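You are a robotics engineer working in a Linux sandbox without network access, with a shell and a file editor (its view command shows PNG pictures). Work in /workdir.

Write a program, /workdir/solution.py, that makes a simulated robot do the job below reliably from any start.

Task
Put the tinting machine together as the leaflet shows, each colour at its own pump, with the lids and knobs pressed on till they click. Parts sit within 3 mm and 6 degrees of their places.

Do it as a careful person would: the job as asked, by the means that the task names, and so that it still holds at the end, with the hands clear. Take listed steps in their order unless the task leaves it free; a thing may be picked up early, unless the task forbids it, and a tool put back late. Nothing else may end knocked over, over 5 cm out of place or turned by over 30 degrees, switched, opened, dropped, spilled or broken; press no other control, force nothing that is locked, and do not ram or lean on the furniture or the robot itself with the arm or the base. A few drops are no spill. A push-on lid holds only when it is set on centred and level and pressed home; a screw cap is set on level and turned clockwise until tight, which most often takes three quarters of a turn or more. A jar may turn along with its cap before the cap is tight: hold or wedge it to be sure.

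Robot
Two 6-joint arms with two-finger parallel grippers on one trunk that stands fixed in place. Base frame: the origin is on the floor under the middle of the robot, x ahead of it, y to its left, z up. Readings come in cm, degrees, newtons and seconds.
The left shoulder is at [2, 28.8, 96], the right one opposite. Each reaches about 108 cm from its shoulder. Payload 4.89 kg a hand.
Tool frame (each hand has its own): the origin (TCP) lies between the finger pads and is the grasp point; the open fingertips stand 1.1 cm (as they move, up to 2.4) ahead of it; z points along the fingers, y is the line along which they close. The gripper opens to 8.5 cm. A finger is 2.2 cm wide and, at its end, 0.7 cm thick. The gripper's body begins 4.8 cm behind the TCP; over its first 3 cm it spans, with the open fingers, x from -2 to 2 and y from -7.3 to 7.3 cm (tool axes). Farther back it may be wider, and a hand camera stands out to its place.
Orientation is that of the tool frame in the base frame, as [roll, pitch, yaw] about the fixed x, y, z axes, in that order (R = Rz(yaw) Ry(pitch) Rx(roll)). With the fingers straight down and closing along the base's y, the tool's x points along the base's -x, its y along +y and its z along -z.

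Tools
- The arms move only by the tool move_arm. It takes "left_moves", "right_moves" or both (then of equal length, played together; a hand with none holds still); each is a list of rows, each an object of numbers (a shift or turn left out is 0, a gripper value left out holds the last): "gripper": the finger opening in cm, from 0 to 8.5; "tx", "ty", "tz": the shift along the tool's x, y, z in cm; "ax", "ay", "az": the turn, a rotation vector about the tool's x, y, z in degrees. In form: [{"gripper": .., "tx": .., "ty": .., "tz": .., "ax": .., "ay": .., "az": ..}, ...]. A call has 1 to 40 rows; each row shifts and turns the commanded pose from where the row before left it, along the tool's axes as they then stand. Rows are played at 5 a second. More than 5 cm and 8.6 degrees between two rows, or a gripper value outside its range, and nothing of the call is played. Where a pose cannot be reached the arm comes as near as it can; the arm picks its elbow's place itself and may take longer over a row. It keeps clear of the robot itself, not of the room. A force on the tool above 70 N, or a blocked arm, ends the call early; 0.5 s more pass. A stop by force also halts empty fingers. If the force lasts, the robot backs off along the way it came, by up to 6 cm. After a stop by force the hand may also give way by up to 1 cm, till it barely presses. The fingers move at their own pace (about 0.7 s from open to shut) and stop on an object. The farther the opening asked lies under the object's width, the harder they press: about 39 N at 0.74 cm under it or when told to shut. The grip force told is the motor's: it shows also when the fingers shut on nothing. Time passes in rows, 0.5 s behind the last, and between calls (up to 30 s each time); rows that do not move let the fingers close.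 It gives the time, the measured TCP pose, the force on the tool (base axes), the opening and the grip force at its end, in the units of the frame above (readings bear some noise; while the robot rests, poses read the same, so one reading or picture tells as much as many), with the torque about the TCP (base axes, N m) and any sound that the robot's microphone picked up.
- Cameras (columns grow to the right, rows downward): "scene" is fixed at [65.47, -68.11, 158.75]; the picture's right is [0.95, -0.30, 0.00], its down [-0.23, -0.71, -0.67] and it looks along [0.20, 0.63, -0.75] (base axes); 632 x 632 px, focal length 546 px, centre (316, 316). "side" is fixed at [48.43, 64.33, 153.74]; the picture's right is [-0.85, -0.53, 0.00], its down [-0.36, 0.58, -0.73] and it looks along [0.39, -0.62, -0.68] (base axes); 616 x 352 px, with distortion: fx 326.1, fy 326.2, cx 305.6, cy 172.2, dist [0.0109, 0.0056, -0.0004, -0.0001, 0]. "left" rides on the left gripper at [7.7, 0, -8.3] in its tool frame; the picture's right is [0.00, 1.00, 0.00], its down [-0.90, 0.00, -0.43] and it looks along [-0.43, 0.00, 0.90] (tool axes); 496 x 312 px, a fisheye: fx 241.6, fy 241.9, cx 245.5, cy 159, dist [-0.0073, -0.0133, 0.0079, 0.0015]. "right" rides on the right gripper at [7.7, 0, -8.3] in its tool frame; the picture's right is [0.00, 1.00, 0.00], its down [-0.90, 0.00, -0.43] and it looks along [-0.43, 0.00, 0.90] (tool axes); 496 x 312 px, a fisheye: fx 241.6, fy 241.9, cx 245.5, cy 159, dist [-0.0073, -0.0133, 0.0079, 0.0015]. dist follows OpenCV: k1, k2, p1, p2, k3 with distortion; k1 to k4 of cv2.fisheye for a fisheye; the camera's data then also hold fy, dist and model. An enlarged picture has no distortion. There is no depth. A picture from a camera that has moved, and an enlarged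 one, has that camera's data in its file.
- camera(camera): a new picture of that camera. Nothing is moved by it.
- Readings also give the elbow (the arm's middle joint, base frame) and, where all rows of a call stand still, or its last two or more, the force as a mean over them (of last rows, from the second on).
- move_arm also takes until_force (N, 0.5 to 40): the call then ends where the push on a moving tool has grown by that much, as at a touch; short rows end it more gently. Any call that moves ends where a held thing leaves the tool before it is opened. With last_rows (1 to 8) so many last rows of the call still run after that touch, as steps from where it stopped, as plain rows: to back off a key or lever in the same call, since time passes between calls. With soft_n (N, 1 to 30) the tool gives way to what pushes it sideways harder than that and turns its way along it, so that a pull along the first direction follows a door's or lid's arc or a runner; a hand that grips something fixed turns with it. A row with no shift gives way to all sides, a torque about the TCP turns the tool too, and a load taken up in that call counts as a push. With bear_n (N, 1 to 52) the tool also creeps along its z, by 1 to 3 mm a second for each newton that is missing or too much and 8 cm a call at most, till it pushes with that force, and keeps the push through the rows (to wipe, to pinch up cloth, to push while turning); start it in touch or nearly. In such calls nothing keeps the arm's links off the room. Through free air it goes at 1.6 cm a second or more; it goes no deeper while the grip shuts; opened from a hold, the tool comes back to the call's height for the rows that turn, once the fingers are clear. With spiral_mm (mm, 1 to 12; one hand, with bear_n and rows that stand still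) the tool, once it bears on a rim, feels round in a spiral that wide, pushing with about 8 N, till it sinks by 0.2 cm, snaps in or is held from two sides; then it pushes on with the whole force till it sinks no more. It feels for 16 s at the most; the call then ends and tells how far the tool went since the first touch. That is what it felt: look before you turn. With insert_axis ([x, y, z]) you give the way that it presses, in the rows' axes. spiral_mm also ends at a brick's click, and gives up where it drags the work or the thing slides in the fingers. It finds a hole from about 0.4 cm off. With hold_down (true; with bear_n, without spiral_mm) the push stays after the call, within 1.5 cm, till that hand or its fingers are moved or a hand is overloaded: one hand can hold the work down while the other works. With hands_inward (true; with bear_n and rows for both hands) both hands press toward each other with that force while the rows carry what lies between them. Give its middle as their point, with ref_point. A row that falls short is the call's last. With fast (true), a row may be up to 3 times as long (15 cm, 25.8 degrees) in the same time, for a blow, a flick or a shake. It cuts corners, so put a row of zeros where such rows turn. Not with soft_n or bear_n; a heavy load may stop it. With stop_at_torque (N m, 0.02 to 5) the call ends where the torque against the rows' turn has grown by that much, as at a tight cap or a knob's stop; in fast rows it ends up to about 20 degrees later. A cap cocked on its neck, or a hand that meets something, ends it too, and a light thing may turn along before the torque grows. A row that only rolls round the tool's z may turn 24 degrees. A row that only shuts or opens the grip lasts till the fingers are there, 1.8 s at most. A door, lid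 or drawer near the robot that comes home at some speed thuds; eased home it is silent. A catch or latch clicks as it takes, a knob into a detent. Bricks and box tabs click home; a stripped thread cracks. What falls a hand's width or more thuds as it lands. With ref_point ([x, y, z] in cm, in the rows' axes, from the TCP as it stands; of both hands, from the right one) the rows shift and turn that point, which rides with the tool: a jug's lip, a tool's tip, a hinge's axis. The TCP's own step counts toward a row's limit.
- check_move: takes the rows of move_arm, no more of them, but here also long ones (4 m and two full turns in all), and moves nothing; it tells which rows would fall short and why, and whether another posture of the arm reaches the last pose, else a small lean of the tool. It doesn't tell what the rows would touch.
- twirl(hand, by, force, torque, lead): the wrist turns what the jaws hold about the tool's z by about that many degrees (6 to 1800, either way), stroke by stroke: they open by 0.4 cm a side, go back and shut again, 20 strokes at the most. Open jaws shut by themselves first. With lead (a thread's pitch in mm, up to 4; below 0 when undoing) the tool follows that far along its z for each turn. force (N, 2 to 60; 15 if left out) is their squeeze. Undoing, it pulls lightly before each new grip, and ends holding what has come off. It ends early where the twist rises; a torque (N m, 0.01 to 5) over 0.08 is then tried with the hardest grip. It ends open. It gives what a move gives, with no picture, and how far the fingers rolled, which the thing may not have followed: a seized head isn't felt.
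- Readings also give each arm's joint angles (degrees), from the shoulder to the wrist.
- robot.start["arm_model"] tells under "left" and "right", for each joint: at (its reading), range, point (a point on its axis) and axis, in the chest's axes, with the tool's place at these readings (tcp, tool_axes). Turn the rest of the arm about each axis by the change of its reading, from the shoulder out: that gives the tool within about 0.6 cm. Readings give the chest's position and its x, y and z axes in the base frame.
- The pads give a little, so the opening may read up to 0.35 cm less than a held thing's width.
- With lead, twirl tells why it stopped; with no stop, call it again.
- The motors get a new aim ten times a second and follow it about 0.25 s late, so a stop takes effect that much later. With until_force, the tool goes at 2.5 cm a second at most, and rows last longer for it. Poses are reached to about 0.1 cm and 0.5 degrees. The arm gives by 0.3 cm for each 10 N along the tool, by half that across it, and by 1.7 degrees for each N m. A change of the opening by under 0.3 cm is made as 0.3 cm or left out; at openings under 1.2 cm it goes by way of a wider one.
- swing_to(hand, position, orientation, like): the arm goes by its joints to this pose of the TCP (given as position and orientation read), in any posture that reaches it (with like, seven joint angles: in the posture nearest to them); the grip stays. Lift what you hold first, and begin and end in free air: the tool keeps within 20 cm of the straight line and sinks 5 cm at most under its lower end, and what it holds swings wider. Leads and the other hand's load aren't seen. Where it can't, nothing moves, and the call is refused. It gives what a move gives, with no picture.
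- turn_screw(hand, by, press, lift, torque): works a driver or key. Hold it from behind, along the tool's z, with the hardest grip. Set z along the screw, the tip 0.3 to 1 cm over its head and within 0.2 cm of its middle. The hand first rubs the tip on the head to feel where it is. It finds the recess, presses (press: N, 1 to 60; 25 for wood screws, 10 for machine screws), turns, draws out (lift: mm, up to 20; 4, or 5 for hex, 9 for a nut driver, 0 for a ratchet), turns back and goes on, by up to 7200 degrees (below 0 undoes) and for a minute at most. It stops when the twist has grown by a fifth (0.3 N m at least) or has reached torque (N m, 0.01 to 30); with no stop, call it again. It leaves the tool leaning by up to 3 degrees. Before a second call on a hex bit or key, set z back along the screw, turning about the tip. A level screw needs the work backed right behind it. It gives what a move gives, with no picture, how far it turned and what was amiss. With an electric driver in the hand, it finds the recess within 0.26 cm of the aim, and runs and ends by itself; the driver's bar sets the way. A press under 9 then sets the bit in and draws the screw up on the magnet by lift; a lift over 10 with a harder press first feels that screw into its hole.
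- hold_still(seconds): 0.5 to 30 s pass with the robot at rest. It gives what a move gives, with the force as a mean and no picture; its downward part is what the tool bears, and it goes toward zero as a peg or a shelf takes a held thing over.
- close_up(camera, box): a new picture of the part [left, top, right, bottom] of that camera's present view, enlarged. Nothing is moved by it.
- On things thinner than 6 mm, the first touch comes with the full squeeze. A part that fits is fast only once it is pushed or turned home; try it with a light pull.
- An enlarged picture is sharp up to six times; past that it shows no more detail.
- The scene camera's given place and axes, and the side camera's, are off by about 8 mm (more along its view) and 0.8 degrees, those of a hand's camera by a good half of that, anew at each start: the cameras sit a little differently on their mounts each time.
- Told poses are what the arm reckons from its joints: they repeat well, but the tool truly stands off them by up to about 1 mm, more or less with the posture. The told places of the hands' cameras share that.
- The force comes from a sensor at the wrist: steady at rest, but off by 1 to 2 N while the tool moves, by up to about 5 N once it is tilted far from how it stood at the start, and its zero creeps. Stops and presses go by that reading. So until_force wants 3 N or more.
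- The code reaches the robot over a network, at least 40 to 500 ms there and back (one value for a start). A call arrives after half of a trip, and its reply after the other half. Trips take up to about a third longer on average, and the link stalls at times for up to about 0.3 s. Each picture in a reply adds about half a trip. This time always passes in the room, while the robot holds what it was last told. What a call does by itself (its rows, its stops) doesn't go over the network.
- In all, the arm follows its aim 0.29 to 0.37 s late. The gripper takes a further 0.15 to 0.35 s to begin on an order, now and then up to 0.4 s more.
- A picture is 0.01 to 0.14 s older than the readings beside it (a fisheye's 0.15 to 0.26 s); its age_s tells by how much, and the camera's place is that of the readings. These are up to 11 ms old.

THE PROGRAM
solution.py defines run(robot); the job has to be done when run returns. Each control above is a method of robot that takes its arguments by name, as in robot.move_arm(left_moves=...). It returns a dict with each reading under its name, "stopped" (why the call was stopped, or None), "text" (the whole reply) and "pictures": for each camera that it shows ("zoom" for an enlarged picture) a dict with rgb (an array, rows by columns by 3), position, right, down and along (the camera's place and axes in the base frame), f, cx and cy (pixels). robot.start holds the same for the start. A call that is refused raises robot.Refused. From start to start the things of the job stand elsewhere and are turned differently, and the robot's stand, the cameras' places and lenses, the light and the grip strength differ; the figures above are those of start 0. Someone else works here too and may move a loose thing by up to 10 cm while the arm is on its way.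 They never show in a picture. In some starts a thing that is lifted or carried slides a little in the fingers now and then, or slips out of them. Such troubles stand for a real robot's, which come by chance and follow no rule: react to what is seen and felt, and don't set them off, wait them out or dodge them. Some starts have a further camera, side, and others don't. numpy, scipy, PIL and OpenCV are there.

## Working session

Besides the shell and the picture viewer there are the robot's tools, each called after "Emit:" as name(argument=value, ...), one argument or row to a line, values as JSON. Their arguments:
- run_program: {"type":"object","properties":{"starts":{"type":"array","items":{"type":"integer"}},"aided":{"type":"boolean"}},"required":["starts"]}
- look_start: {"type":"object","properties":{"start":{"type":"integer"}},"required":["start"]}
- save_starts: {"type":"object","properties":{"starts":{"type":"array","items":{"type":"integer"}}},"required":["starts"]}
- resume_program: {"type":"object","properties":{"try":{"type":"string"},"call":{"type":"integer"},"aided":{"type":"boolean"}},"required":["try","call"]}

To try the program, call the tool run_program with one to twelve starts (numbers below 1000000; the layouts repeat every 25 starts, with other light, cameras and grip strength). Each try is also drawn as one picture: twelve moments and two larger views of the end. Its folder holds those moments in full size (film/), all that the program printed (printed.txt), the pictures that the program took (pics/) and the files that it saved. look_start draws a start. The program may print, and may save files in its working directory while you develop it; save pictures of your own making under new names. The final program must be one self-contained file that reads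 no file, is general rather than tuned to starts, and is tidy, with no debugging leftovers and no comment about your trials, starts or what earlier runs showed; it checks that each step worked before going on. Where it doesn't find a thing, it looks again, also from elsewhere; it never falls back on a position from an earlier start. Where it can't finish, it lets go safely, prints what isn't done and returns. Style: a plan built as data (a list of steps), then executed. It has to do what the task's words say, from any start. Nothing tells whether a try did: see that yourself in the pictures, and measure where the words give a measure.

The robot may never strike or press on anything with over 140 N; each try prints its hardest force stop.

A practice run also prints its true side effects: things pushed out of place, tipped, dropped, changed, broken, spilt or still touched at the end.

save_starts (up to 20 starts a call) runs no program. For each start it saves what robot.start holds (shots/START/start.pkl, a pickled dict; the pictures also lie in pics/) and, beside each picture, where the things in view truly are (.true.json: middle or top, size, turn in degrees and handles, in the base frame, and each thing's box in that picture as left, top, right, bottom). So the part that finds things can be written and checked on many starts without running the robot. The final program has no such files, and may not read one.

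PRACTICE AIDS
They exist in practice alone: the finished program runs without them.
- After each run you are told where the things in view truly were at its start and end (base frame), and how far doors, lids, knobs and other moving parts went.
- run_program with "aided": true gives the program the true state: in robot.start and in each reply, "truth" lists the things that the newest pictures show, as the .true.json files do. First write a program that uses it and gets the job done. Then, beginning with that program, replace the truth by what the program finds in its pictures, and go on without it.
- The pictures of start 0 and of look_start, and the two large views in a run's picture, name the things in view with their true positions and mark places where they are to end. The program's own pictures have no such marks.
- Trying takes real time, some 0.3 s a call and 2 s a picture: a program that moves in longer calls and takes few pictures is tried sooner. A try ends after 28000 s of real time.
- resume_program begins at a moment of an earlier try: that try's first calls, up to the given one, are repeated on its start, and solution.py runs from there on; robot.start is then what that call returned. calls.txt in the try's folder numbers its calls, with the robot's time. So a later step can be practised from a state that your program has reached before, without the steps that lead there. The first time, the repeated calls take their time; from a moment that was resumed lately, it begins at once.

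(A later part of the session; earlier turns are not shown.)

```bash
cd /workdir; cat dev/p4_arm.py dev/p6_bench.py
```

```text
# ------------------------------------------------------------------ arms

class Chain:
    """Closed-form kinematics of one arm, with lengths from the robot's own model."""

    def __init__(self, start, side):
        model, used = start["arm_model"][side], [0, 1, 3, 4, 5, 6]
        point, axis = np.array(model["point"])[used], np.array(model["axis"])[used]
        self.limits = np.array(model["range"])[used] + [5, -5]
        self.limits[2, 0] += 5
        self.limits[4] = 25, 155
        self.base = point[0] + start["chest position"]
        self.mirror = np.array([1.0, np.sign(axis[0, 2]), 1.0])
        self.upper, self.fore = (np.linalg.norm(np.cross(point[k + 1] - point[k], axis[1])) for k in (1, 2))
        self.offsets = np.abs((point[1:5] - point[0]) @ axis[1])
        self.wrist = abs((point[5] - point[4]) @ axis[4])
        self.tool = np.linalg.norm(np.cross(np.array(model["tcp"]) - point[4], axis[4]))

    def _links(self, q):
        q = np.radians(np.moveaxis(q, -1, 0))[..., None]
        out = heading(np.degrees(q[0, ..., 0]))
        across = np.cross(UP, out)

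        def way(a):
            return out * np.sin(a) + UP * np.cos(a)

        pitch = q[1] + q[2] - q[3] + np.pi / 2
        elbow = self.upper * way(q[1])
        wrist = elbow + self.fore * way(q[1] + q[2])
        z = np.cos(q[4]) * across + np.sin(q[4]) * way(pitch + np.pi / 2)
        x = -way(pitch) * np.cos(q[5]) - np.cross(z, way(pitch)) * np.sin(q[5])
        return across, elbow, wrist, way(pitch), x, z

    def pose(self, q):
        across, _, wrist, link, x, z = self._links(q)
        tcp = wrist + self.offsets[3] * across + self.wrist * link + self.tool * z
        return frame(self.base + tcp * self.mirror, axes_from(z * self.mirror, x * self.mirror))

    def balls(self, q):
        """Centres and radii of balls that fill the forearm and the wrist."""
        across, elbow, wrist, link, _, z = self._links(q)
        second = wrist + self.offsets[3] * across
        third = second + self.wrist * link
        centres = [elbow + t * (wrist - elbow) for t in np.linspace(0.1, 1, 9)]
        centres += [wrist + t * across for t in (-2, 3, 8)] + [second + t * link for t in (-2, 1.5, 5)]
        centres += [third + t * z for t in (-2.5, 1, 4.5, 8, 11.5)]
        return self.base + np.stack(centres, -2) * self.mirror, np.array([5.0] * 15 + [4.4] * 5)

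    def joints(self, pose):
        """Joint angles for poses, and whether they lie well inside the arm's ranges."""
        x, z = pose[..., :3, 0] * self.mirror, pose[..., :3, 2] * self.mirror
        centre = (pose[..., :3, 3] - self.base) * self.mirror - self.tool * z
        span = np.maximum(np.hypot(centre[..., 0], centre[..., 1]), self.offsets[3])
        q0 = np.arctan2(centre[..., 1], centre[..., 0]) - np.arcsin(self.offsets[3] / span)
        out = heading(np.degrees(q0))
        q4 = np.arccos(np.clip(np.sum(z * np.cross(UP, out), -1), -1, 1))
        pitch = np.arctan2(np.sum(z * out, -1), z[..., 2]) % (2 * np.pi) - np.pi / 2
        link = out * np.sin(pitch)[..., None] + UP * np.cos(pitch)[..., None]
        wrist = centre - self.wrist * link
        r, h = np.sum(wrist * out, -1), wrist[..., 2]
        bend = (r * r + h * h - self.upper ** 2 - self.fore ** 2) / (2 * self.upper * self.fore)
        q2 = np.arccos(np.clip(bend, -1, 1))
        q1 = np.arctan2(r, h) - np.arctan2(self.fore * np.sin(q2), self.upper + self.fore * np.cos(q2))
        q5 = np.arctan2(-np.sum(x * np.cross(z, link), -1), -np.sum(x * link, -1))
        q = np.degrees(np.stack([q0, q1, q2, q1 + q2 + np.pi / 2 - pitch, q4, q5], -1))
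        return q, np.all((q > self.limits[:, 0]) & (q < self.limits[:, 1]), -1)

    def strain(self, q):
        """A cost for joint angles near the ends of their ranges; a stretched elbow counts most."""
        margin = np.maximum(np.minimum(q - self.limits[:, 0], self.limits[:, 1] - q), 0)
        return 4 * np.exp(-margin / [4, 4, 9, 4, 4, 6]).sum(-1) + (q[..., 5] / 150) ** 2

    def sweep(self, a, b):
        """Poses from a (left out) to b with the joints turning evenly, one row apart."""
        qa, qb = self.joints(a)[0], self.joints(b)[0]
        for count in itertools.count(1):
            poses = self.pose(np.linspace(qa, qb, count + 1))
            steps = inverse(poses[:-1]) @ poses[1:]
            if (np.linalg.norm(steps[:, :3, 3], axis=1).max() < 4.5 and np.abs(qb - qa).max() < 12 * count
                    and np.linalg.norm(turn_vector(steps[:, :3, :3]), axis=1).max() < 8):
                poses[-1] = b
                return poses[1:]



@functools.cache
def hand_points(width):
    """Points over the gripper's surface in the tool frame, and how far each should stay from things."""
    half, tip = width / 2, fingertip(width)
    finger = [(half, tip), (half, tip - 3.8), (half + 1.35, tip - 3.8), (half + 0.8, tip)]
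    knuckle = [(half + 1.35, tip - 3.8), (min(half + 0.2, 3), tip - 4.4), (2, -10), (4.4, -10), (6.3 + width / 8, -7),
               (half + 3.1, tip - 4.6)]
    sides = [frame(axes=turn(UP * a)) for a in (90, -90)]
    groups = ([Prism(finger, 1.1, "", side) for side in sides],
              [Prism(knuckle, 1.9, "", side) for side in sides]
              + [box((-2, 2), (-3.8, 3.8), (-8, -4.8)), box((-5.3, 3.8), (-2.6, 2.6), (-12, -8)),
                 box((3.8, 9.4), (-2.4, 2.4), (-11.4, -8))])
    fingers, body = (np.concatenate([np.r_[s.vertices, s.points[::skip], s.skin(spacing)[0]] for s in solids])
                     for solids, skip, spacing in zip(groups, (1, 2), (0.8, 1.8)))
    return np.r_[fingers, body], np.r_[np.full(len(fingers), 0.1), np.full(len(body), 0.6)]


PLAY = 1.6    # how much wider than a part the fingers open


class Hand:
    """Drives one arm and takes pictures with its camera."""

    def __init__(self, robot, side, sounds):
        self.robot, self.side, self.sounds = robot, side, sounds
        self.chain, self.camera = Chain(robot.start, side), Camera()
        self.holding = self.held_width = None
        self.held = self.taken = None    # the held part's pose in the tool frame: now, and as it was gripped
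        self.note(robot.start)

    def note(self, reply):
        axes = Rotation.from_euler("xyz", reply[self.side + "_orientation"], degrees=True).as_matrix()
        self.pose = frame(reply[self.side + "_position"], axes)
        self.width = min(reply[self.side + "_gripper_width"], 8.5)
        self.force = np.array(reply[self.side + "_contact_force"])
        self.stopped = reply.get("stopped")
        self.sounds.append(reply.get("heard"))
        if self.holding:
            self.holding.pose = self.pose @ self.held

    def play(self, poses, grip=None, rest=2, **options):
        """Goes through the poses, which lie one row apart. Returns whether it got to the end."""
        path = np.concatenate([self.pose[None], poses])
        rows = [dict(zip(("tx", "ty", "tz", "ax", "ay", "az"), np.r_[step[:3, 3], turn_vector(step[:3, :3])].tolist()))
                for step in inverse(path[:-1]) @ path[1:]] + [{} for _ in range(rest)]
        if grip is not None:
            rows[0]["gripper"] = float(np.clip(grip, 0, 8.5))
        for first in range(0, len(rows), 40):
            self.note(self.robot.move_arm(**{self.side + "_moves": rows[first:first + 40]}, **options))
            if self.stopped:
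                return False
        return True

    def slide(self, goal, step=2.0, **options):
        """Goes straight to a pose, by so many cm a row."""
        distance, angle = gap(self.pose, goal)
        return self.play(straight(self.pose, goal, int(max(distance / step, angle / 5)) + 1), **options)

    def settle(self, goal):
        """Takes out what is left of the way to a pose close by."""
        for _ in range(3):
            distance, angle = gap(self.pose, goal)
            if distance < 0.055 and angle < 0.6:
                return
            self.slide(goal, 1.0)

    def feel(self, goal, force, step=0.15):
        """Goes straight to a pose until something is in the way. Returns whether it got there."""
        arrived = self.slide(goal, step, until_force=force)
        if self.lost():
            raise Trouble("the part slipped out")
        return arrived

    def grip(self, width):
        self.play(np.empty((0, 4, 4)), grip=width, rest=1)

    def take(self, part, width):
        """Shuts the fingers on a part, which centres it between them."""
        self.grip(max(width - 1, 0))
        if not -0.4 < self.width - width < 0.35:
            self.grip(width + PLAY)
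            raise Trouble("the fingers missed the part")
        pose = inverse(self.pose) @ part.pose
        grip = pose[:3, 3] + pose[:3, 2] * np.dot(np.array([0, 0, 1.5]) - pose[:3, 3], pose[:3, 2])
        axes = axes_from(pose[:3, 2] * [1, 0, 1], pose[:3, 0])
        self.held = self.taken = frame(grip * [1, 0, 1] - axes @ apply(inverse(pose), grip), axes)
        self.holding, self.held_width = part, self.width

    def let_go(self):
        self.holding = None
        self.grip(self.held_width + PLAY)

    def lost(self):
        return bool(self.holding) and self.width < self.held_width - 0.45

    def tool_for(self, goal, tool):
        """The pose nearest to `tool` that has the held part's axis and foot as in `goal`."""
        now = tool @ self.held
        swing = turn(unit(np.cross(now[:3, 2], goal[:3, 2])) * angle_between(now[:3, 2], goal[:3, 2]))
        return frame(goal[:3, 3], swing @ now[:3, :3]) @ inverse(self.held)

    def picture(self, target, half_angle):
        """An enlarged picture about a point."""
        x, y, z = apply(inverse(self.pose @ self.camera.pose), target)
        lens = self.robot.start["pictures"][self.side]
        size, half = np.array(lens["rgb"].shape[1::-1]), lens["f"] * np.radians(half_angle) * np.array([1, 0.75])
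        middle = np.array([lens["cx"], lens["cy"]]) + lens["f"] * np.arctan2(np.hypot(x, y), z) * unit([x, y])
        middle = np.clip(middle, half / 2, size - half / 2)
        corners = np.r_[np.maximum(middle - half, 0), np.minimum(middle + half, size)].astype(int).tolist()
        reply = self.robot.close_up(camera=self.side, box=corners)
        return View(reply["pictures"]["zoom"], self.pose, self.width, self.camera)

    def viewpoints(self, eye, target, azimuth, lean):
        """Poses within reach that have the camera near a place and the target in clear view, best first."""
        back, swing, more = (grid.ravel() for grid in np.meshgrid(
            np.arange(0, 40, 1.5), np.arange(-60, 61, 15), np.arange(-10, 36, 5)))
        axes = leaning(azimuth + swing, lean + more)
        eyes = eye + back[:, None] * unit((self.chain.base - eye) * [1, 1, 0])
        poses = frame(eyes - axes @ self.camera.pose[:3, 3], axes)
        aside = angle_between(target - eyes, axes @ [-0.17, 0, 1])
        cost = back + 0.06 * np.abs(swing) + 0.15 * np.abs(more) + 0.4 * np.maximum(aside - 12, 0)
        order = np.argsort(cost)
        return poses[order[self.chain.joints(poses)[1][order]]]


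# ------------------------------------------------------------------ the bench

WORK_AREA = np.array([[45, -40, 74], [110, 40, 98]])    # where the machine is looked for
TALLEST = 12.5                                           # no loose thing stands higher than this
CLOTH = 0.5                                              # thickness of the drop cloth
LIKELY = 0.32                                            # the least score at which a part counts as seen
COARSE, FINE = (0.5, 0.4, 0.3, 0.2, 0.15, 0.1, 0.07), (0.25, 0.15, 0.1, 0.07)    # reaches for fitting
LOOSE, LEVEL = (1, 1, 1, 12, 12, 12), (1, 1, 0.01, 0.01, 0.01, 12)               # spreads for fitting
SURE, ENOUGH, TRACED = 0.42, 18, 0.3
HELD, SLID = (0.12, 0.04, 0.2, 1, 2, 10), (0.3, 0.04, 0.5, 1, 6, 10)
ON_DECK = TRAY_THICKNESS + DECK + 1.2
PARTS_AREA = np.array([[-17, -56], [29, 54]])
CLEAR_AREA = (36, 75)                                    # ahead of and beside the tray's middle; beyond is clutter


class Bench:
    """What is known of the things on the bench, and ways for the hands among them."""

    def __init__(self):
        self.machine, self.tray = Thing(machine_shape(("",) * 3)), Thing(tray_shape())
        self.parts = [Thing(kind.make(colour), kind, colour) for kind in KINDS for colour in kind.colours]
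        self.colours = self.table = None
        self.floor = WORK_AREA[1, 2]    # the hands stay above this height
        self.setbacks = []              # poses of the tool at which a grasp went wrong

    @property
    def tops(self):
        """No loose thing reaches above this height."""
        return self.floor if self.table is None else self.table + TALLEST

    def things(self, *leave_out):
        return [t for t in [self.machine, self.tray] + self.parts if t.pose is not None and t not in leave_out]

    def near(self, point, distance, *leave_out):
        return [t for t in self.things(*leave_out) if np.linalg.norm(t.middle - point) < t.shape.radius + distance]

    def read_colours(self, views):
        """The colour of each station, from the dot beside its pump."""
        votes = np.zeros((3, 3))
        dots = apply(self.machine.pose, [dot_place(x) + 0.1 * UP for x in STATIONS])
        for view in views:
            votes += view.shows(dots, [self.machine])[:, None] * np.transpose(
                [view.paints(view.project(dots))[colour] for colour in COLOURS])
        order = max(itertools.permutations(range(3)), key=lambda order: votes[range(3), order].sum())
        self.colours = [COLOURS[k] for k in order]
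        self.machine.shape = machine_shape(self.colours)

    def find_tray(self, views):
        foot, shape = self.machine.pose[:3, 3], self.tray.shape
        volume = Volume(views, foot - [26, 62, TRAY_THICKNESS], foot + [26, 62, 2.2], 0.45, [self.machine])
        turns = turn(np.outer([a + b for a in np.arange(-6, 6.1, 1.5) for b in (0, 180)], UP))
        poses = [fit(shape, pose, views, COARSE, [1, 1, 0.25, 0.01, 0.01, 2], [self.machine])
                 for _, pose in volume.search(shape, turns, 1, 3)]
        self.tray.pose = max(poses, key=lambda pose: likeness(shape, pose, views, [self.machine]).evidence)
        self.table = self.tray.pose[2, 3] - TRAY_THICKNESS

    def ground(self, point):
        """The heights that a thing here may stand on."""
        over = min(TRAY_HALF - np.abs(apply(inverse(self.tray.pose), point))[:2])
        on_deck = np.all(np.abs(apply(inverse(self.machine.pose), point))[:2] < DECK_HALF)
        return ([self.tray.pose[2, 3]] * int(over > -1) + [self.table, self.table + CLOTH] * int(over < 1)
                + [self.machine.pose[2, 3] + DECK] * int(on_deck))

    def refine(self, shape, pose, views, others):
        """The pose near this one that fits the pictures best, and its likeness. A level pose is preferred."""
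        pose = fit(shape, pose, views, FINE, LOOSE, others)
        options = [(pose, 1.0)]
        if abs(pose[2, 2]) > 0.93:
            axes = axes_from(UP * np.sign(pose[2, 2]), pose[:3, 0])
            middle = apply(pose, shape.middle)
            for height in self.ground(middle):
                place = np.r_[middle[:2], height + shape.height / 2]
                if abs(place[2] - middle[2]) < 0.7:
                    options.append((fit(shape, frame(place - axes @ shape.middle, axes), views, FINE, LEVEL, others), 1.1))
        judged = [(pose, likeness(shape, pose, views, others), bonus) for pose, bonus in options]
        pose, like, bonus = max(judged, key=lambda row: row[1].evidence * row[2])
        like.evidence *= bonus
        return pose, like

    def sightings(self, shape, guesses, views):
        """Poses near these guesses at which the pictures show a shape, the most likely first."""
        found = []
        for pose in guesses:
            near = self.near(pose[:3, 3], 12, self.tray)
            seen_in = views_of(pose, shape, views, near)
            pose = fit(shape, pose, seen_in, COARSE[:4], (1, 1, 1, 25, 25, 25), near)
            if likeness(shape, pose, seen_in[:2], near).score > LIKELY / 2:
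                found.append(self.refine(shape, pose, seen_in, near))
        return sorted((row for row in found if row[1].score > LIKELY and row[1].merit > ENOUGH),
                      key=lambda row: -row[1].merit)

    def find_parts(self, views, low, high, rise=TRAY_THICKNESS):
        """Looks between two corners for the parts whose place is not known, resting up to `rise` over the table."""
        close = max(high - low) < 20
        least = 0.12 if close else 0.22
        for kind in (CANISTER, LID, PADDLE, PLUNGER, KNOB):
            missing = [part for part in self.parts if part.kind is kind and part.pose is None]
            if missing:
                volume = Volume(views, [*low, self.table], [*high, self.table + rise + 11.6], 0.4, self.things(self.tray))
            for colour in {part.colour: 0 for part in missing}:
                wanted = [part for part in missing if part.colour == colour]
                shape = wanted[0].shape
                guesses = [part.last for part in wanted if part.last is not None] + [
                    pose for turns in kind.turns
                    for _, pose in volume.search(shape, turns, round(rise / 0.4) + 1, 2 + 2 * len(wanted), least)]
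                for pose, like in self.sightings(shape, guesses, views):
                    if wanted and self.vacant(kind, shape, pose):
                        part = wanted.pop()
                        part.pose = pose
                        middle = np.linalg.norm(part.middle[:2] - (low + high) / 2) < 5
                        part.doubt = not (close and middle or like.score > SURE and self.stands_on_tray(part))

    def vacant(self, kind, shape, pose):
        """Whether a part could be here, given the things that are known."""
        skin, middle = apply(pose, shape.skin), apply(pose, shape.middle)
        sunk = np.any([skin[:, 2] < self.table - 0.3] + [t.distance(skin) < -0.3 for t in self.things(self.tray)], 0)
        return sunk.mean() < 0.1 and all(np.linalg.norm(middle - t.middle) > 2 for t in self.things() if t.kind is kind)

    def stands_on_tray(self, part):
        foot = apply(inverse(self.tray.pose), part.shape.corners[part.shape.corners[:, 2] < 0.2] @ part.pose[:3, :3].T
                     + part.pose[:3, 3])
        return part.pose[2, 2] > 0.9999 and np.all(np.abs(foot) < [*TRAY_HALF, 0.25])

    def forget_absent(self, views):
        """Forgets the places of the loose parts that these pictures should show and do not."""
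        for part in self.things(self.machine, self.tray):
            others = self.near(part.middle, 12, part, self.tray)
            seen_in = views_of(part.pose, part.shape, views, others)
            if part.station is None and len(seen_in) > 1:
                if self.refine(part.shape, part.pose, seen_in, others)[1].score < LIKELY:
                    part.forget()

    def mounted(self, name, station):
        return next((part for part in self.parts if part.kind.name == name and part.station == station), None)

    def move_machine(self, pose):
        """Takes a new place and heading for the machine, and for what is mounted on it."""
        pose = frame([*pose[:2, 3], self.machine.pose[2, 3]], axes_from(self.machine.pose[:3, 2], pose[:3, 0]))
        change = pose @ inverse(self.machine.pose)
        for thing in self.things(self.tray):
            if thing is self.machine or thing.station is not None:
                thing.pose = change @ thing.pose

    def room(self, points, *leave_out, leeway=0):
        """How far points are from the nearest thing, the table or the clutter beyond the clear area, up to 3 cm."""
        flat = np.ascontiguousarray(points.reshape(-1, 3).T)
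        room = flat[2] - self.floor
        if self.tray.pose is not None:
            x, y, _ = flat - self.tray.pose[:3, 3:]
            room = np.minimum(room - CLOTH * (x > 0), leeway + np.minimum(CLEAR_AREA[0] - x, CLEAR_AREA[1] - np.abs(y)))
        for thing in self.things(*leave_out):
            corners = apply(thing.pose, thing.shape.corners)[..., None]
            near = np.all((flat > corners.min(0) - 3) & (flat < corners.max(0) + 3), 0)
            if near.any():
                room[near] = np.minimum(room[near], thing.distance(flat[:, near].T))
        return np.minimum(room, 3).reshape(points.shape[:-1])

    def slack(self, hand, poses, width, *leave_out, leeway=0):
        """How much room the gripper and the arm have to spare at each pose; below zero where they lack it."""
        points, margins = hand_points(round(width, 1))
        joints, reached = hand.chain.joints(poses)
        centres, radii = hand.chain.balls(joints)
        gripper = (self.room(apply(poses, points), *leave_out, leeway=leeway) - margins).min(-1)
        arm = self.room(centres - radii[:, None] * UP, *leave_out, leeway=leeway).min(-1) - 1
        for thing in self.things(self.tray, *leave_out):
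            near = np.linalg.norm(centres - thing.middle, axis=-1).min(-1) < thing.shape.radius + 8
            if near.any():
                arm[near] = np.minimum(arm[near], (thing.distance(centres[near]) - radii - 0.5).min(-1))
        return np.where(reached, np.minimum(arm, gripper), -9)

    def way(self, hand, goal, width):
        """Poses that lead from where the hand is to the goal, well clear of everything.
        If it can, the hand crosses the bench high enough to miss even a thing that has been moved."""
        load = apply(hand.held, hand.holding.shape.skin) if hand.holding else np.zeros((1, 3))
        hull = np.r_[hand_points(round(width, 1))[0][::4], load]

        def raised(pose, height):
            inward = unit((hand.chain.base - pose[:3, 3]) * [1, 1, 0])
            options = np.array([shifted(pose, (height - pose[2, 3]) * UP + back * inward) for back in range(30)])
            return options[np.argmax(hand.chain.joints(options)[1])]

        def clearances(poses):
            spare = np.minimum(*(self.slack(hand, poses, w, hand.holding, leeway=3) for w in (hand.width, width)))
            spare = np.minimum(spare, self.room(apply(poses, load), hand.holding, leeway=3).min(-1) - 0.3)
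            return np.where(hand.chain.joints(poses)[1], spare, 9), apply(poses, hull)[..., 2].min(-1)

        ends, options = np.array([hand.pose, goal]), []
        end_slack, end_height = clearances(ends)
        for lift in (None, 0, 3, 6, 10, 15, 22):
            tops = [] if lift is None else [raised(end, ends[:, 2, 3].max() + lift) for end in ends]
            legs = [hand.chain.sweep(a, b) for a, b in itertools.pairwise([hand.pose, *tops, goal])]
            poses = np.concatenate([np.r_[leg, leg[-1:]] for leg in legs])[:-1]    # a pause keeps each corner sharp
            dense = np.concatenate([straight(a, b, 4) for a, b in itertools.pairwise([hand.pose, *poses])])
            (slack, height), away = clearances(dense), dense[:, :3, 3] - ends[:, None, :3, 3]
            ample = np.minimum((end_slack[:, None] - 0.3 + 0.2 * np.linalg.norm(away, axis=2)).min(0), 1.5)
            high = np.minimum((end_height[:, None] + 2 * np.linalg.norm(away[..., :2], axis=2) - 6).min(0), self.tops)
            spare = min(np.min(slack - ample), max(np.min(height - high), -0.1))
            if spare >= 0:
                return poses
            if np.all(slack > np.minimum(ample - 0.2, ample / 2)):
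                options.append((spare, poses))
        if not options:
            raise Trouble("no clear way for the hand")
        return max(options, key=lambda row: row[0])[1]
```

Emit:
run_program(
  starts=[130,131,132,133,136,137,146,152],
  aided=true,
)

```text
start 130: the program ran to its end; ended at 342 s after 162 calls; force stops 0; side effects: none; picture: runs/019_start130/film.png
truly, at the start (base frame, cm): tinting machine middle [71.6, 2.0, 85.0], turned -90.0 degrees; red canister middle [77.1, 29.8, 84.7], turned -90.0 degrees; stirring paddle middle [92.0, 1.5, 82.7], turned -79.0 degrees; red plunger middle [72.8, -41.6, 81.0], turned 32.0 degrees; yellow canister middle [77.6, 43.5, 84.4], turned -29.0 degrees; stirring paddle middle [85.1, -9.6, 85.5], turned -99.0 degrees; yellow plunger middle [78.1, -33.2, 84.2], turned -14.0 degrees; blue canister middle [77.1, 21.4, 84.7], turned -90.0 degrees; stirring paddle middle [76.8, -24.5, 85.7], turned -60.0 degrees; blue plunger middle [81.7, 8.6, 84.2], turned -18.0 degrees; canister lid middle [62.0, 38.7, 81.6], turned -54.0 degrees; grey stirrer knob middle [69.4, -16.2, 81.8], turned 3.0 degrees; canister lid middle [66.8, 29.6, 81.6], turned -90.0 degrees; grey stirrer knob middle [70.5, -21.5, 81.8], turned 65.0 degrees; canister lid middle [66.8, 20.8, 81.6], turned -90.0 degrees; grey stirrer knob middle [64.9, -30.7, 81.8], turned -73.0 degrees
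truly, at the end (base frame, cm): tinting machine middle [71.6, 2.0, 85.0], turned -90.0 degrees; red canister middle [74.8, 11.1, 87.3], turned -158.0 degrees; stirring paddle middle [92.0, 1.5, 82.7], turned -79.0 degrees; red plunger middle [72.8, -41.6, 81.0], turned 32.0 degrees; yellow canister middle [74.7, 2.0, 87.3], turned -132.0 degrees; stirring paddle middle [85.1, -9.6, 85.5], turned -99.0 degrees; yellow plunger middle [78.1, -33.2, 84.2], turned -14.0 degrees; blue canister middle [74.8, -7.0, 87.3], turned -88.0 degrees; stirring paddle middle [76.8, -24.5, 85.7], turned -60.0 degrees; blue plunger middle [81.7, 8.6, 84.2], turned -18.0 degrees; canister lid middle [62.0, 38.7, 81.6], turned -54.0 degrees; grey stirrer knob middle [69.4, -16.2, 81.8], turned 3.0 degrees; canister lid middle [66.8, 29.6, 81.6], turned -90.0 degrees; grey stirrer knob middle [70.5, -21.5, 81.8], turned 65.0 degrees; canister lid middle [66.8, 20.8, 81.6], turned -90.0 degrees; grey stirrer knob middle [64.9, -30.7, 81.8], turned -73.0 degrees
done 1 troubles 7 pics 54 real 613s cpu 101s mem 329

start 131: the program ran to its end; ended at 728 s after 375 calls; force stops 0; side effects: none; picture: runs/019_start131/film.png
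truly, at the start (base frame, cm): tinting machine middle [76.9, 10.2, 84.9], turned 175.0 degrees; red canister middle [83.0, 26.7, 84.8], turned 75.0 degrees; stirring paddle middle [78.1, -2.3, 85.7], turned -176.0 degrees; red plunger middle [75.8, -29.5, 83.3], turned -31.0 degrees; yellow canister middle [64.0, 23.4, 84.7], turned 11.0 degrees; stirring paddle middle [84.7, -11.3, 85.5], turned 153.0 degrees; yellow plunger middle [63.2, -22.8, 84.2], turned 121.0 degrees; blue canister middle [83.6, 38.5, 84.8], turned -177.0 degrees; stirring paddle middle [67.9, -16.9, 85.7], turned -180.0 degrees; blue plunger middle [69.6, -10.7, 84.2], turned -121.0 degrees; canister lid middle [68.7, 48.8, 81.6], turned 95.0 degrees; grey stirrer knob middle [60.6, -10.1, 81.8], turned -131.0 degrees; canister lid middle [66.8, 39.6, 81.6], turned -90.0 degrees; grey stirrer knob middle [60.6, -16.5, 81.8], turned 109.0 degrees; canister lid middle [66.8, 30.8, 81.6], turned -90.0 degrees; grey stirrer knob middle [64.8, -27.7, 81.8], turned -118.0 degrees
truly, at the end (base frame, cm): tinting machine middle [76.9, 10.2, 84.9], turned 175.0 degrees; red canister middle [85.6, 6.2, 87.1], turned 28.0 degrees; stirring paddle middle [76.7, 7.1, 88.7], turned -156.0 degrees; red plunger middle [75.8, -29.5, 83.3], turned -31.0 degrees; yellow canister middle [76.7, 7.0, 87.2], turned -24.0 degrees; stirring paddle middle [84.7, -11.3, 85.5], turned 153.0 degrees; yellow plunger middle [63.2, -22.8, 84.2], turned 121.0 degrees; blue canister middle [67.6, 7.8, 87.3], turned 77.0 degrees; stirring paddle middle [85.8, 6.2, 88.6], turned -155.0 degrees; blue plunger middle [69.6, -10.7, 84.2], turned -121.0 degrees; canister lid middle [68.7, 48.8, 81.6], turned 95.0 degrees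; grey stirrer knob middle [60.6, -10.1, 81.8], turned -131.0 degrees; canister lid middle [66.8, 39.6, 81.6], turned -90.0 degrees; grey stirrer knob middle [60.6, -16.5, 81.8], turned 109.0 degrees; canister lid middle [66.8, 30.8, 81.6], turned -90.0 degrees; grey stirrer knob middle [64.8, -27.7, 81.8], turned -118.0 degrees
done 4 troubles 8 pics 138 real 1179s cpu 171s mem 333

start 132: the program ran to its end; ended at 769 s after 402 calls; force stops 0; side effects: none; picture: runs/019_start132/film.png
truly, at the start (base frame, cm): tinting machine middle [76.6, 2.0, 85.0], turned -90.0 degrees; red canister middle [86.3, 31.0, 84.7], turned -18.0 degrees; stirring paddle middle [83.4, -18.0, 85.7], turned -45.0 degrees; red plunger middle [66.8, -14.4, 84.2], turned 100.0 degrees; yellow canister middle [87.4, 43.5, 84.4], turned 128.0 degrees; stirring paddle middle [83.4, -26.0, 85.7], turned -45.0 degrees; yellow plunger middle [85.8, -39.7, 83.3], turned -167.0 degrees; blue canister middle [82.1, 21.4, 84.7], turned -90.0 degrees; stirring paddle middle [76.1, -40.2, 84.9], turned -20.0 degrees; blue plunger middle [88.6, 7.9, 83.3], turned -77.0 degrees; canister lid middle [68.4, 43.3, 81.4], turned -140.0 degrees; grey stirrer knob middle [69.4, -20.6, 81.8], turned -18.0 degrees; canister lid middle [70.2, 30.2, 81.6], turned -122.0 degrees; grey stirrer knob middle [68.8, -29.3, 81.8], turned -10.0 degrees; canister lid middle [71.8, 20.8, 81.6], turned -90.0 degrees; grey stirrer knob middle [67.5, -35.3, 81.8], turned -33.0 degrees
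truly, at the end (base frame, cm): tinting machine middle [76.6, 2.0, 85.0], turned -90.0 degrees; red canister middle [79.8, 11.0, 87.3], turned -36.0 degrees; stirring paddle middle [79.9, -7.2, 88.7], turned -47.0 degrees; red plunger middle [66.8, -14.4, 84.2], turned 100.0 degrees; yellow canister middle [79.8, 2.0, 87.3], turned 8.0 degrees; stirring paddle middle [79.8, 2.0, 88.7], turned -23.0 degrees; yellow plunger middle [85.8, -39.7, 83.3], turned -167.0 degrees; blue canister middle [79.8, -7.1, 87.3], turned -125.0 degrees; stirring paddle middle [79.8, 11.0, 88.7], turned 23.0 degrees; blue plunger middle [88.6, 7.9, 83.3], turned -77.0 degrees; canister lid middle [68.4, 43.3, 81.4], turned -140.0 degrees; grey stirrer knob middle [69.4, -20.6, 81.8], turned -18.0 degrees; canister lid middle [70.2, 30.2, 81.6], turned -122.0 degrees; grey stirrer knob middle [68.8, -29.3, 81.8], turned -10.0 degrees; canister lid middle [71.8, 20.8, 81.6], turned -90.0 degrees; grey stirrer knob middle [67.5, -35.3, 81.8], turned -33.0 degrees
done 5 troubles 8 pics 141 real 1215s cpu 175s mem 336

start 133: the program ran to its end; ended at 885 s after 440 calls; force stops 0; side effects: none; picture: runs/019_start133/film.png
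truly, at the start (base frame, cm): tinting machine middle [76.6, 2.0, 85.0], turned -90.0 degrees; red canister middle [83.3, 30.8, 84.7], turned 84.0 degrees; stirring paddle middle [87.1, -18.3, 85.7], turned 179.0 degrees; red plunger middle [66.1, -18.2, 84.2], turned -163.0 degrees; yellow canister middle [85.9, 40.4, 84.7], turned -29.0 degrees; stirring paddle middle [83.4, -26.0, 85.7], turned -45.0 degrees; yellow plunger middle [77.0, -36.8, 84.2], turned 173.0 degrees; blue canister middle [86.3, 21.5, 84.7], turned 54.0 degrees; stirring paddle middle [87.3, -37.8, 85.7], turned 11.0 degrees; blue plunger middle [66.3, 12.0, 84.2], turned -14.0 degrees; canister lid middle [71.8, 38.4, 81.6], turned -90.0 degrees; grey stirrer knob middle [72.2, -18.7, 81.8], turned 122.0 degrees; canister lid middle [71.8, 29.6, 81.6], turned -90.0 degrees; grey stirrer knob middle [72.7, -26.4, 81.8], turned -53.0 degrees; canister lid middle [67.6, 20.5, 81.6], turned -92.0 degrees; grey stirrer knob middle [68.1, -34.7, 81.8], turned 81.0 degrees
truly, at the end (base frame, cm): tinting machine middle [76.6, 2.0, 85.0], turned -90.0 degrees; red canister middle [79.9, 11.0, 87.3], turned 79.0 degrees; stirring paddle middle [79.9, -7.0, 88.7], turned -176.0 degrees; red plunger middle [73.4, 10.9, 87.4], turned -138.0 degrees; yellow canister middle [79.8, 2.0, 87.3], turned -70.0 degrees; stirring paddle middle [79.9, 10.9, 88.7], turned -9.0 degrees; yellow plunger middle [73.4, 2.0, 87.4], turned -162.0 degrees; blue canister middle [79.9, -7.0, 87.3], turned 18.0 degrees; stirring paddle middle [79.9, 2.0, 88.7], turned 45.0 degrees; blue plunger middle [73.4, -7.0, 87.4], turned -2.0 degrees; canister lid middle [79.8, 2.0, 91.1], turned -105.0 degrees; grey stirrer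 knob middle [79.9, -7.0, 93.5], turned 126.0 degrees; canister lid middle [79.9, -7.0, 91.1], turned -98.0 degrees; grey stirrer knob middle [79.9, 2.0, 93.5], turned -28.0 degrees; canister lid middle [79.9, 11.0, 91.1], turned -54.0 degrees; grey stirrer knob middle [79.9, 10.9, 93.5], turned 126.0 degrees
done 15 troubles 3 pics 102 real 1355s cpu 87s mem 336

start 136: the program ran to its end; ended at 758 s after 377 calls; force stops 0; side effects: none; picture: runs/019_start136/film.png
truly, at the start (base frame, cm): tinting machine middle [76.6, 7.0, 85.0], turned -90.0 degrees; red canister middle [89.3, 20.0, 84.8], turned 18.0 degrees; stirring paddle middle [83.0, -11.2, 85.7], turned -20.0 degrees; red plunger middle [66.1, -30.8, 84.2], turned 84.0 degrees; yellow canister middle [87.6, 49.7, 84.3], turned -145.0 degrees; stirring paddle middle [79.9, -21.4, 85.7], turned -140.0 degrees; yellow plunger middle [88.6, -19.3, 83.3], turned 102.0 degrees; blue canister middle [79.8, 36.0, 84.7], turned 90.0 degrees; stirring paddle middle [88.7, -30.2, 85.8], turned 146.0 degrees; blue plunger middle [69.8, -24.7, 84.2], turned -103.0 degrees; canister lid middle [69.1, 42.8, 81.6], turned -63.0 degrees; grey stirrer knob middle [66.2, -7.0, 81.8], turned -76.0 degrees; canister lid middle [71.8, 34.6, 81.6], turned -90.0 degrees; grey stirrer knob middle [71.5, -17.5, 81.8], turned 57.0 degrees; canister lid middle [71.8, 25.8, 81.6], turned -90.0 degrees; grey stirrer knob middle [65.5, -24.3, 81.8], turned 98.0 degrees
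truly, at the end (base frame, cm): tinting machine middle [76.6, 7.0, 85.0], turned -90.0 degrees; red canister middle [79.8, 16.0, 87.3], turned -12.0 degrees; stirring paddle middle [79.9, 7.0, 88.7], turned 1.0 degrees; red plunger middle [66.1, -30.8, 84.2], turned 84.0 degrees; yellow canister middle [79.8, 7.0, 87.3], turned 82.0 degrees; stirring paddle middle [79.8, 16.1, 88.7], turned -109.0 degrees; yellow plunger middle [88.6, -19.3, 83.3], turned 102.0 degrees; blue canister middle [79.8, -2.0, 87.3], turned 60.0 degrees; stirring paddle middle [79.8, -2.0, 88.7], turned 167.0 degrees; blue plunger middle [69.8, -24.7, 84.2], turned -103.0 degrees; canister lid middle [69.1, 42.8, 81.6], turned -63.0 degrees; grey stirrer knob middle [66.2, -7.0, 81.8], turned -76.0 degrees; canister lid middle [71.8, 34.6, 81.6], turned -90.0 degrees; grey stirrer knob middle [71.5, -17.5, 81.8], turned 57.0 degrees; canister lid middle [71.8, 25.8, 81.6], turned -90.0 degrees; grey stirrer knob middle [65.5, -24.3, 81.8], turned 98.0 degrees
done 5 troubles 7 pics 137 real 1223s cpu 177s mem 330

start 137: the program ran to its end; ended at 927 s after 481 calls; force stops 0; side effects: none; picture: runs/019_start137/film.png
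truly, at the start (base frame, cm): tinting machine middle [81.6, 7.0, 85.0], turned -90.0 degrees; red canister middle [85.9, 26.1, 84.7], turned 80.0 degrees; stirring paddle middle [98.4, 0.1, 82.1], turned -15.0 degrees; red plunger middle [79.4, -21.6, 84.2], turned -75.0 degrees; yellow canister middle [90.8, 49.3, 84.3], turned -152.0 degrees; stirring paddle middle [86.0, -19.5, 85.7], turned 3.0 degrees; yellow plunger middle [79.8, -34.5, 83.3], turned 41.0 degrees; blue canister middle [93.5, 8.1, 84.6], turned 93.0 degrees; stirring paddle middle [86.9, -31.0, 85.7], turned 166.0 degrees; blue plunger middle [94.0, -27.7, 83.3], turned 144.0 degrees; canister lid middle [80.3, 47.6, 81.5], turned -151.0 degrees; grey stirrer knob middle [74.8, -13.0, 81.8], turned -90.0 degrees; canister lid middle [76.8, 34.6, 81.6], turned -90.0 degrees; grey stirrer knob middle [72.6, -18.7, 81.8], turned -111.0 degrees; canister lid middle [76.8, 25.8, 81.6], turned -90.0 degrees; grey stirrer knob middle [73.5, -31.5, 81.8], turned -36.0 degrees
truly, at the end (base frame, cm): tinting machine middle [81.6, 7.0, 85.0], turned -90.0 degrees; red canister middle [84.8, 16.0, 87.3], turned 69.0 degrees; stirring paddle middle [84.8, 16.1, 88.8], turned -117.0 degrees; red plunger middle [79.4, -21.6, 84.2], turned -75.0 degrees; yellow canister middle [84.8, 7.0, 87.3], turned 111.0 degrees; stirring paddle middle [84.8, -1.9, 88.8], turned 22.0 degrees; yellow plunger middle [79.8, -34.5, 83.3], turned 41.0 degrees; blue canister middle [84.8, -2.0, 87.3], turned 120.0 degrees; stirring paddle middle [84.8, 7.0, 88.7], turned -163.0 degrees; blue plunger middle [94.0, -27.7, 83.3], turned 144.0 degrees; canister lid middle [84.9, -2.0, 91.3], turned 139.0 degrees; grey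 stirrer knob middle [74.8, -13.0, 81.8], turned -90.0 degrees; canister lid middle [84.8, 16.0, 91.1], turned -101.0 degrees; grey stirrer knob middle [72.6, -18.7, 81.8], turned -111.0 degrees; canister lid middle [84.8, 7.0, 91.1], turned -42.0 degrees; grey stirrer knob middle [73.5, -31.5, 81.8], turned -36.0 degrees
done 8 troubles 10 pics 152 real 1342s cpu 105s mem 336

start 146: the program ran to its end; ended at 858 s after 395 calls; force stops 0; side effects: none; picture: runs/019_start146/film.png
truly, at the start (base frame, cm): tinting machine middle [71.6, -8.0, 85.0], turned -90.0 degrees; red canister middle [79.2, 13.3, 84.7], turned 77.0 degrees; stirring paddle middle [80.0, -26.1, 85.7], turned 66.0 degrees; red plunger middle [84.2, -17.2, 83.3], turned 41.0 degrees; yellow canister middle [74.7, 22.4, 84.7], turned -52.0 degrees; stirring paddle middle [61.5, -36.0, 85.7], turned 97.0 degrees; yellow plunger middle [71.1, -46.1, 84.2], turned 23.0 degrees; blue canister middle [84.2, 21.2, 84.8], turned 166.0 degrees; stirring paddle middle [82.4, -44.8, 85.7], turned 168.0 degrees; blue plunger middle [83.8, -9.5, 83.3], turned 177.0 degrees; canister lid middle [64.0, 33.2, 81.4], turned 23.0 degrees; grey stirrer knob middle [66.0, -29.9, 81.8], turned 145.0 degrees; canister lid middle [62.6, 18.5, 81.6], turned 3.0 degrees; grey stirrer knob middle [69.9, -38.8, 81.8], turned 116.0 degrees; canister lid middle [69.9, 11.3, 81.6], turned 178.0 degrees; grey stirrer knob middle [63.9, -46.9, 81.8], turned 26.0 degrees
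truly, at the end (base frame, cm): tinting machine middle [71.6, -8.0, 85.0], turned -90.0 degrees; red canister middle [74.9, 1.0, 87.3], turned 23.0 degrees; stirring paddle middle [74.9, -7.9, 88.7], turned 82.0 degrees; red plunger middle [84.2, -17.2, 83.3], turned 41.0 degrees; yellow canister middle [74.8, -8.0, 87.3], turned -65.0 degrees; stirring paddle middle [74.8, 1.0, 88.7], turned 131.0 degrees; yellow plunger middle [71.1, -46.1, 84.2], turned 23.0 degrees; blue canister middle [74.8, -17.0, 87.3], turned 129.0 degrees; stirring paddle middle [74.7, -17.1, 88.7], turned -173.0 degrees; blue plunger middle [83.8, -9.5, 83.3], turned 177.0 degrees; canister lid middle [64.0, 33.2, 81.4], turned 23.0 degrees; grey stirrer knob middle [66.0, -29.9, 81.8], turned 145.0 degrees; canister lid middle [62.6, 18.5, 81.6], turned 3.0 degrees; grey stirrer knob middle [69.9, -38.8, 81.8], turned 116.0 degrees; canister lid middle [69.9, 11.3, 81.6], turned 178.0 degrees; grey stirrer knob middle [63.9, -46.9, 81.8], turned 26.0 degrees
done 5 troubles 8 pics 142 real 1277s cpu 177s mem 336

start 152: the program ran to its end; ended at 1001 s after 460 calls; force stops 0; side effects: none; picture: runs/019_start152/film.png
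truly, at the start (base frame, cm): tinting machine middle [78.5, -7.8, 85.0], turned 92.0 degrees; red canister middle [81.9, 18.7, 84.7], turned 65.0 degrees; stirring paddle middle [74.9, -27.7, 85.7], turned -26.0 degrees; red plunger middle [64.0, -21.3, 84.2], turned 23.0 degrees; yellow canister middle [83.7, 28.9, 84.6], turned 119.0 degrees; stirring paddle middle [78.4, -36.0, 85.7], turned -45.0 degrees; yellow plunger middle [83.8, -45.7, 83.3], turned 62.0 degrees; blue canister middle [77.1, 11.4, 84.7], turned -90.0 degrees; stirring paddle middle [88.5, -21.7, 82.1], turned 161.0 degrees; blue plunger middle [63.9, -11.7, 84.2], turned 172.0 degrees; canister lid middle [69.2, 31.7, 81.6], turned 157.0 degrees; grey stirrer knob middle [66.5, -32.6, 81.8], turned -36.0 degrees; canister lid middle [64.4, 20.3, 81.6], turned 86.0 degrees; grey stirrer knob middle [66.0, -39.5, 81.8], turned -171.0 degrees; canister lid middle [64.6, 9.8, 81.6], turned -157.0 degrees; grey stirrer knob middle [70.6, -49.6, 81.2], turned 69.0 degrees
truly, at the end (base frame, cm): tinting machine middle [78.5, -7.8, 85.0], turned 92.0 degrees; red canister middle [75.7, -16.9, 87.3], turned 31.0 degrees; stirring paddle middle [75.8, -16.9, 88.7], turned -21.0 degrees; red plunger middle [82.0, -16.6, 87.4], turned 19.0 degrees; yellow canister middle [75.4, -7.9, 87.3], turned 86.0 degrees; stirring paddle middle [75.4, -7.9, 88.7], turned -18.0 degrees; yellow plunger middle [81.7, -7.7, 87.4], turned 88.0 degrees; blue canister middle [75.0, 1.1, 87.3], turned -124.0 degrees; stirring paddle middle [75.1, 1.1, 88.7], turned 21.0 degrees; blue plunger middle [81.4, 1.4, 87.4], turned 168.0 degrees; canister lid middle [75.0, 1.1, 91.1], turned 134.0 degrees; grey stirrer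 knob middle [75.4, -7.9, 93.5], turned -20.0 degrees; canister lid middle [75.4, -7.9, 91.1], turned 73.0 degrees; grey stirrer knob middle [75.8, -16.9, 93.5], turned -156.0 degrees; canister lid middle [75.7, -16.9, 91.1], turned 180.0 degrees; grey stirrer knob middle [75.1, 1.1, 93.5], turned -76.0 degrees
done 15 troubles 2 pics 105 real 1470s cpu 99s mem 335
```

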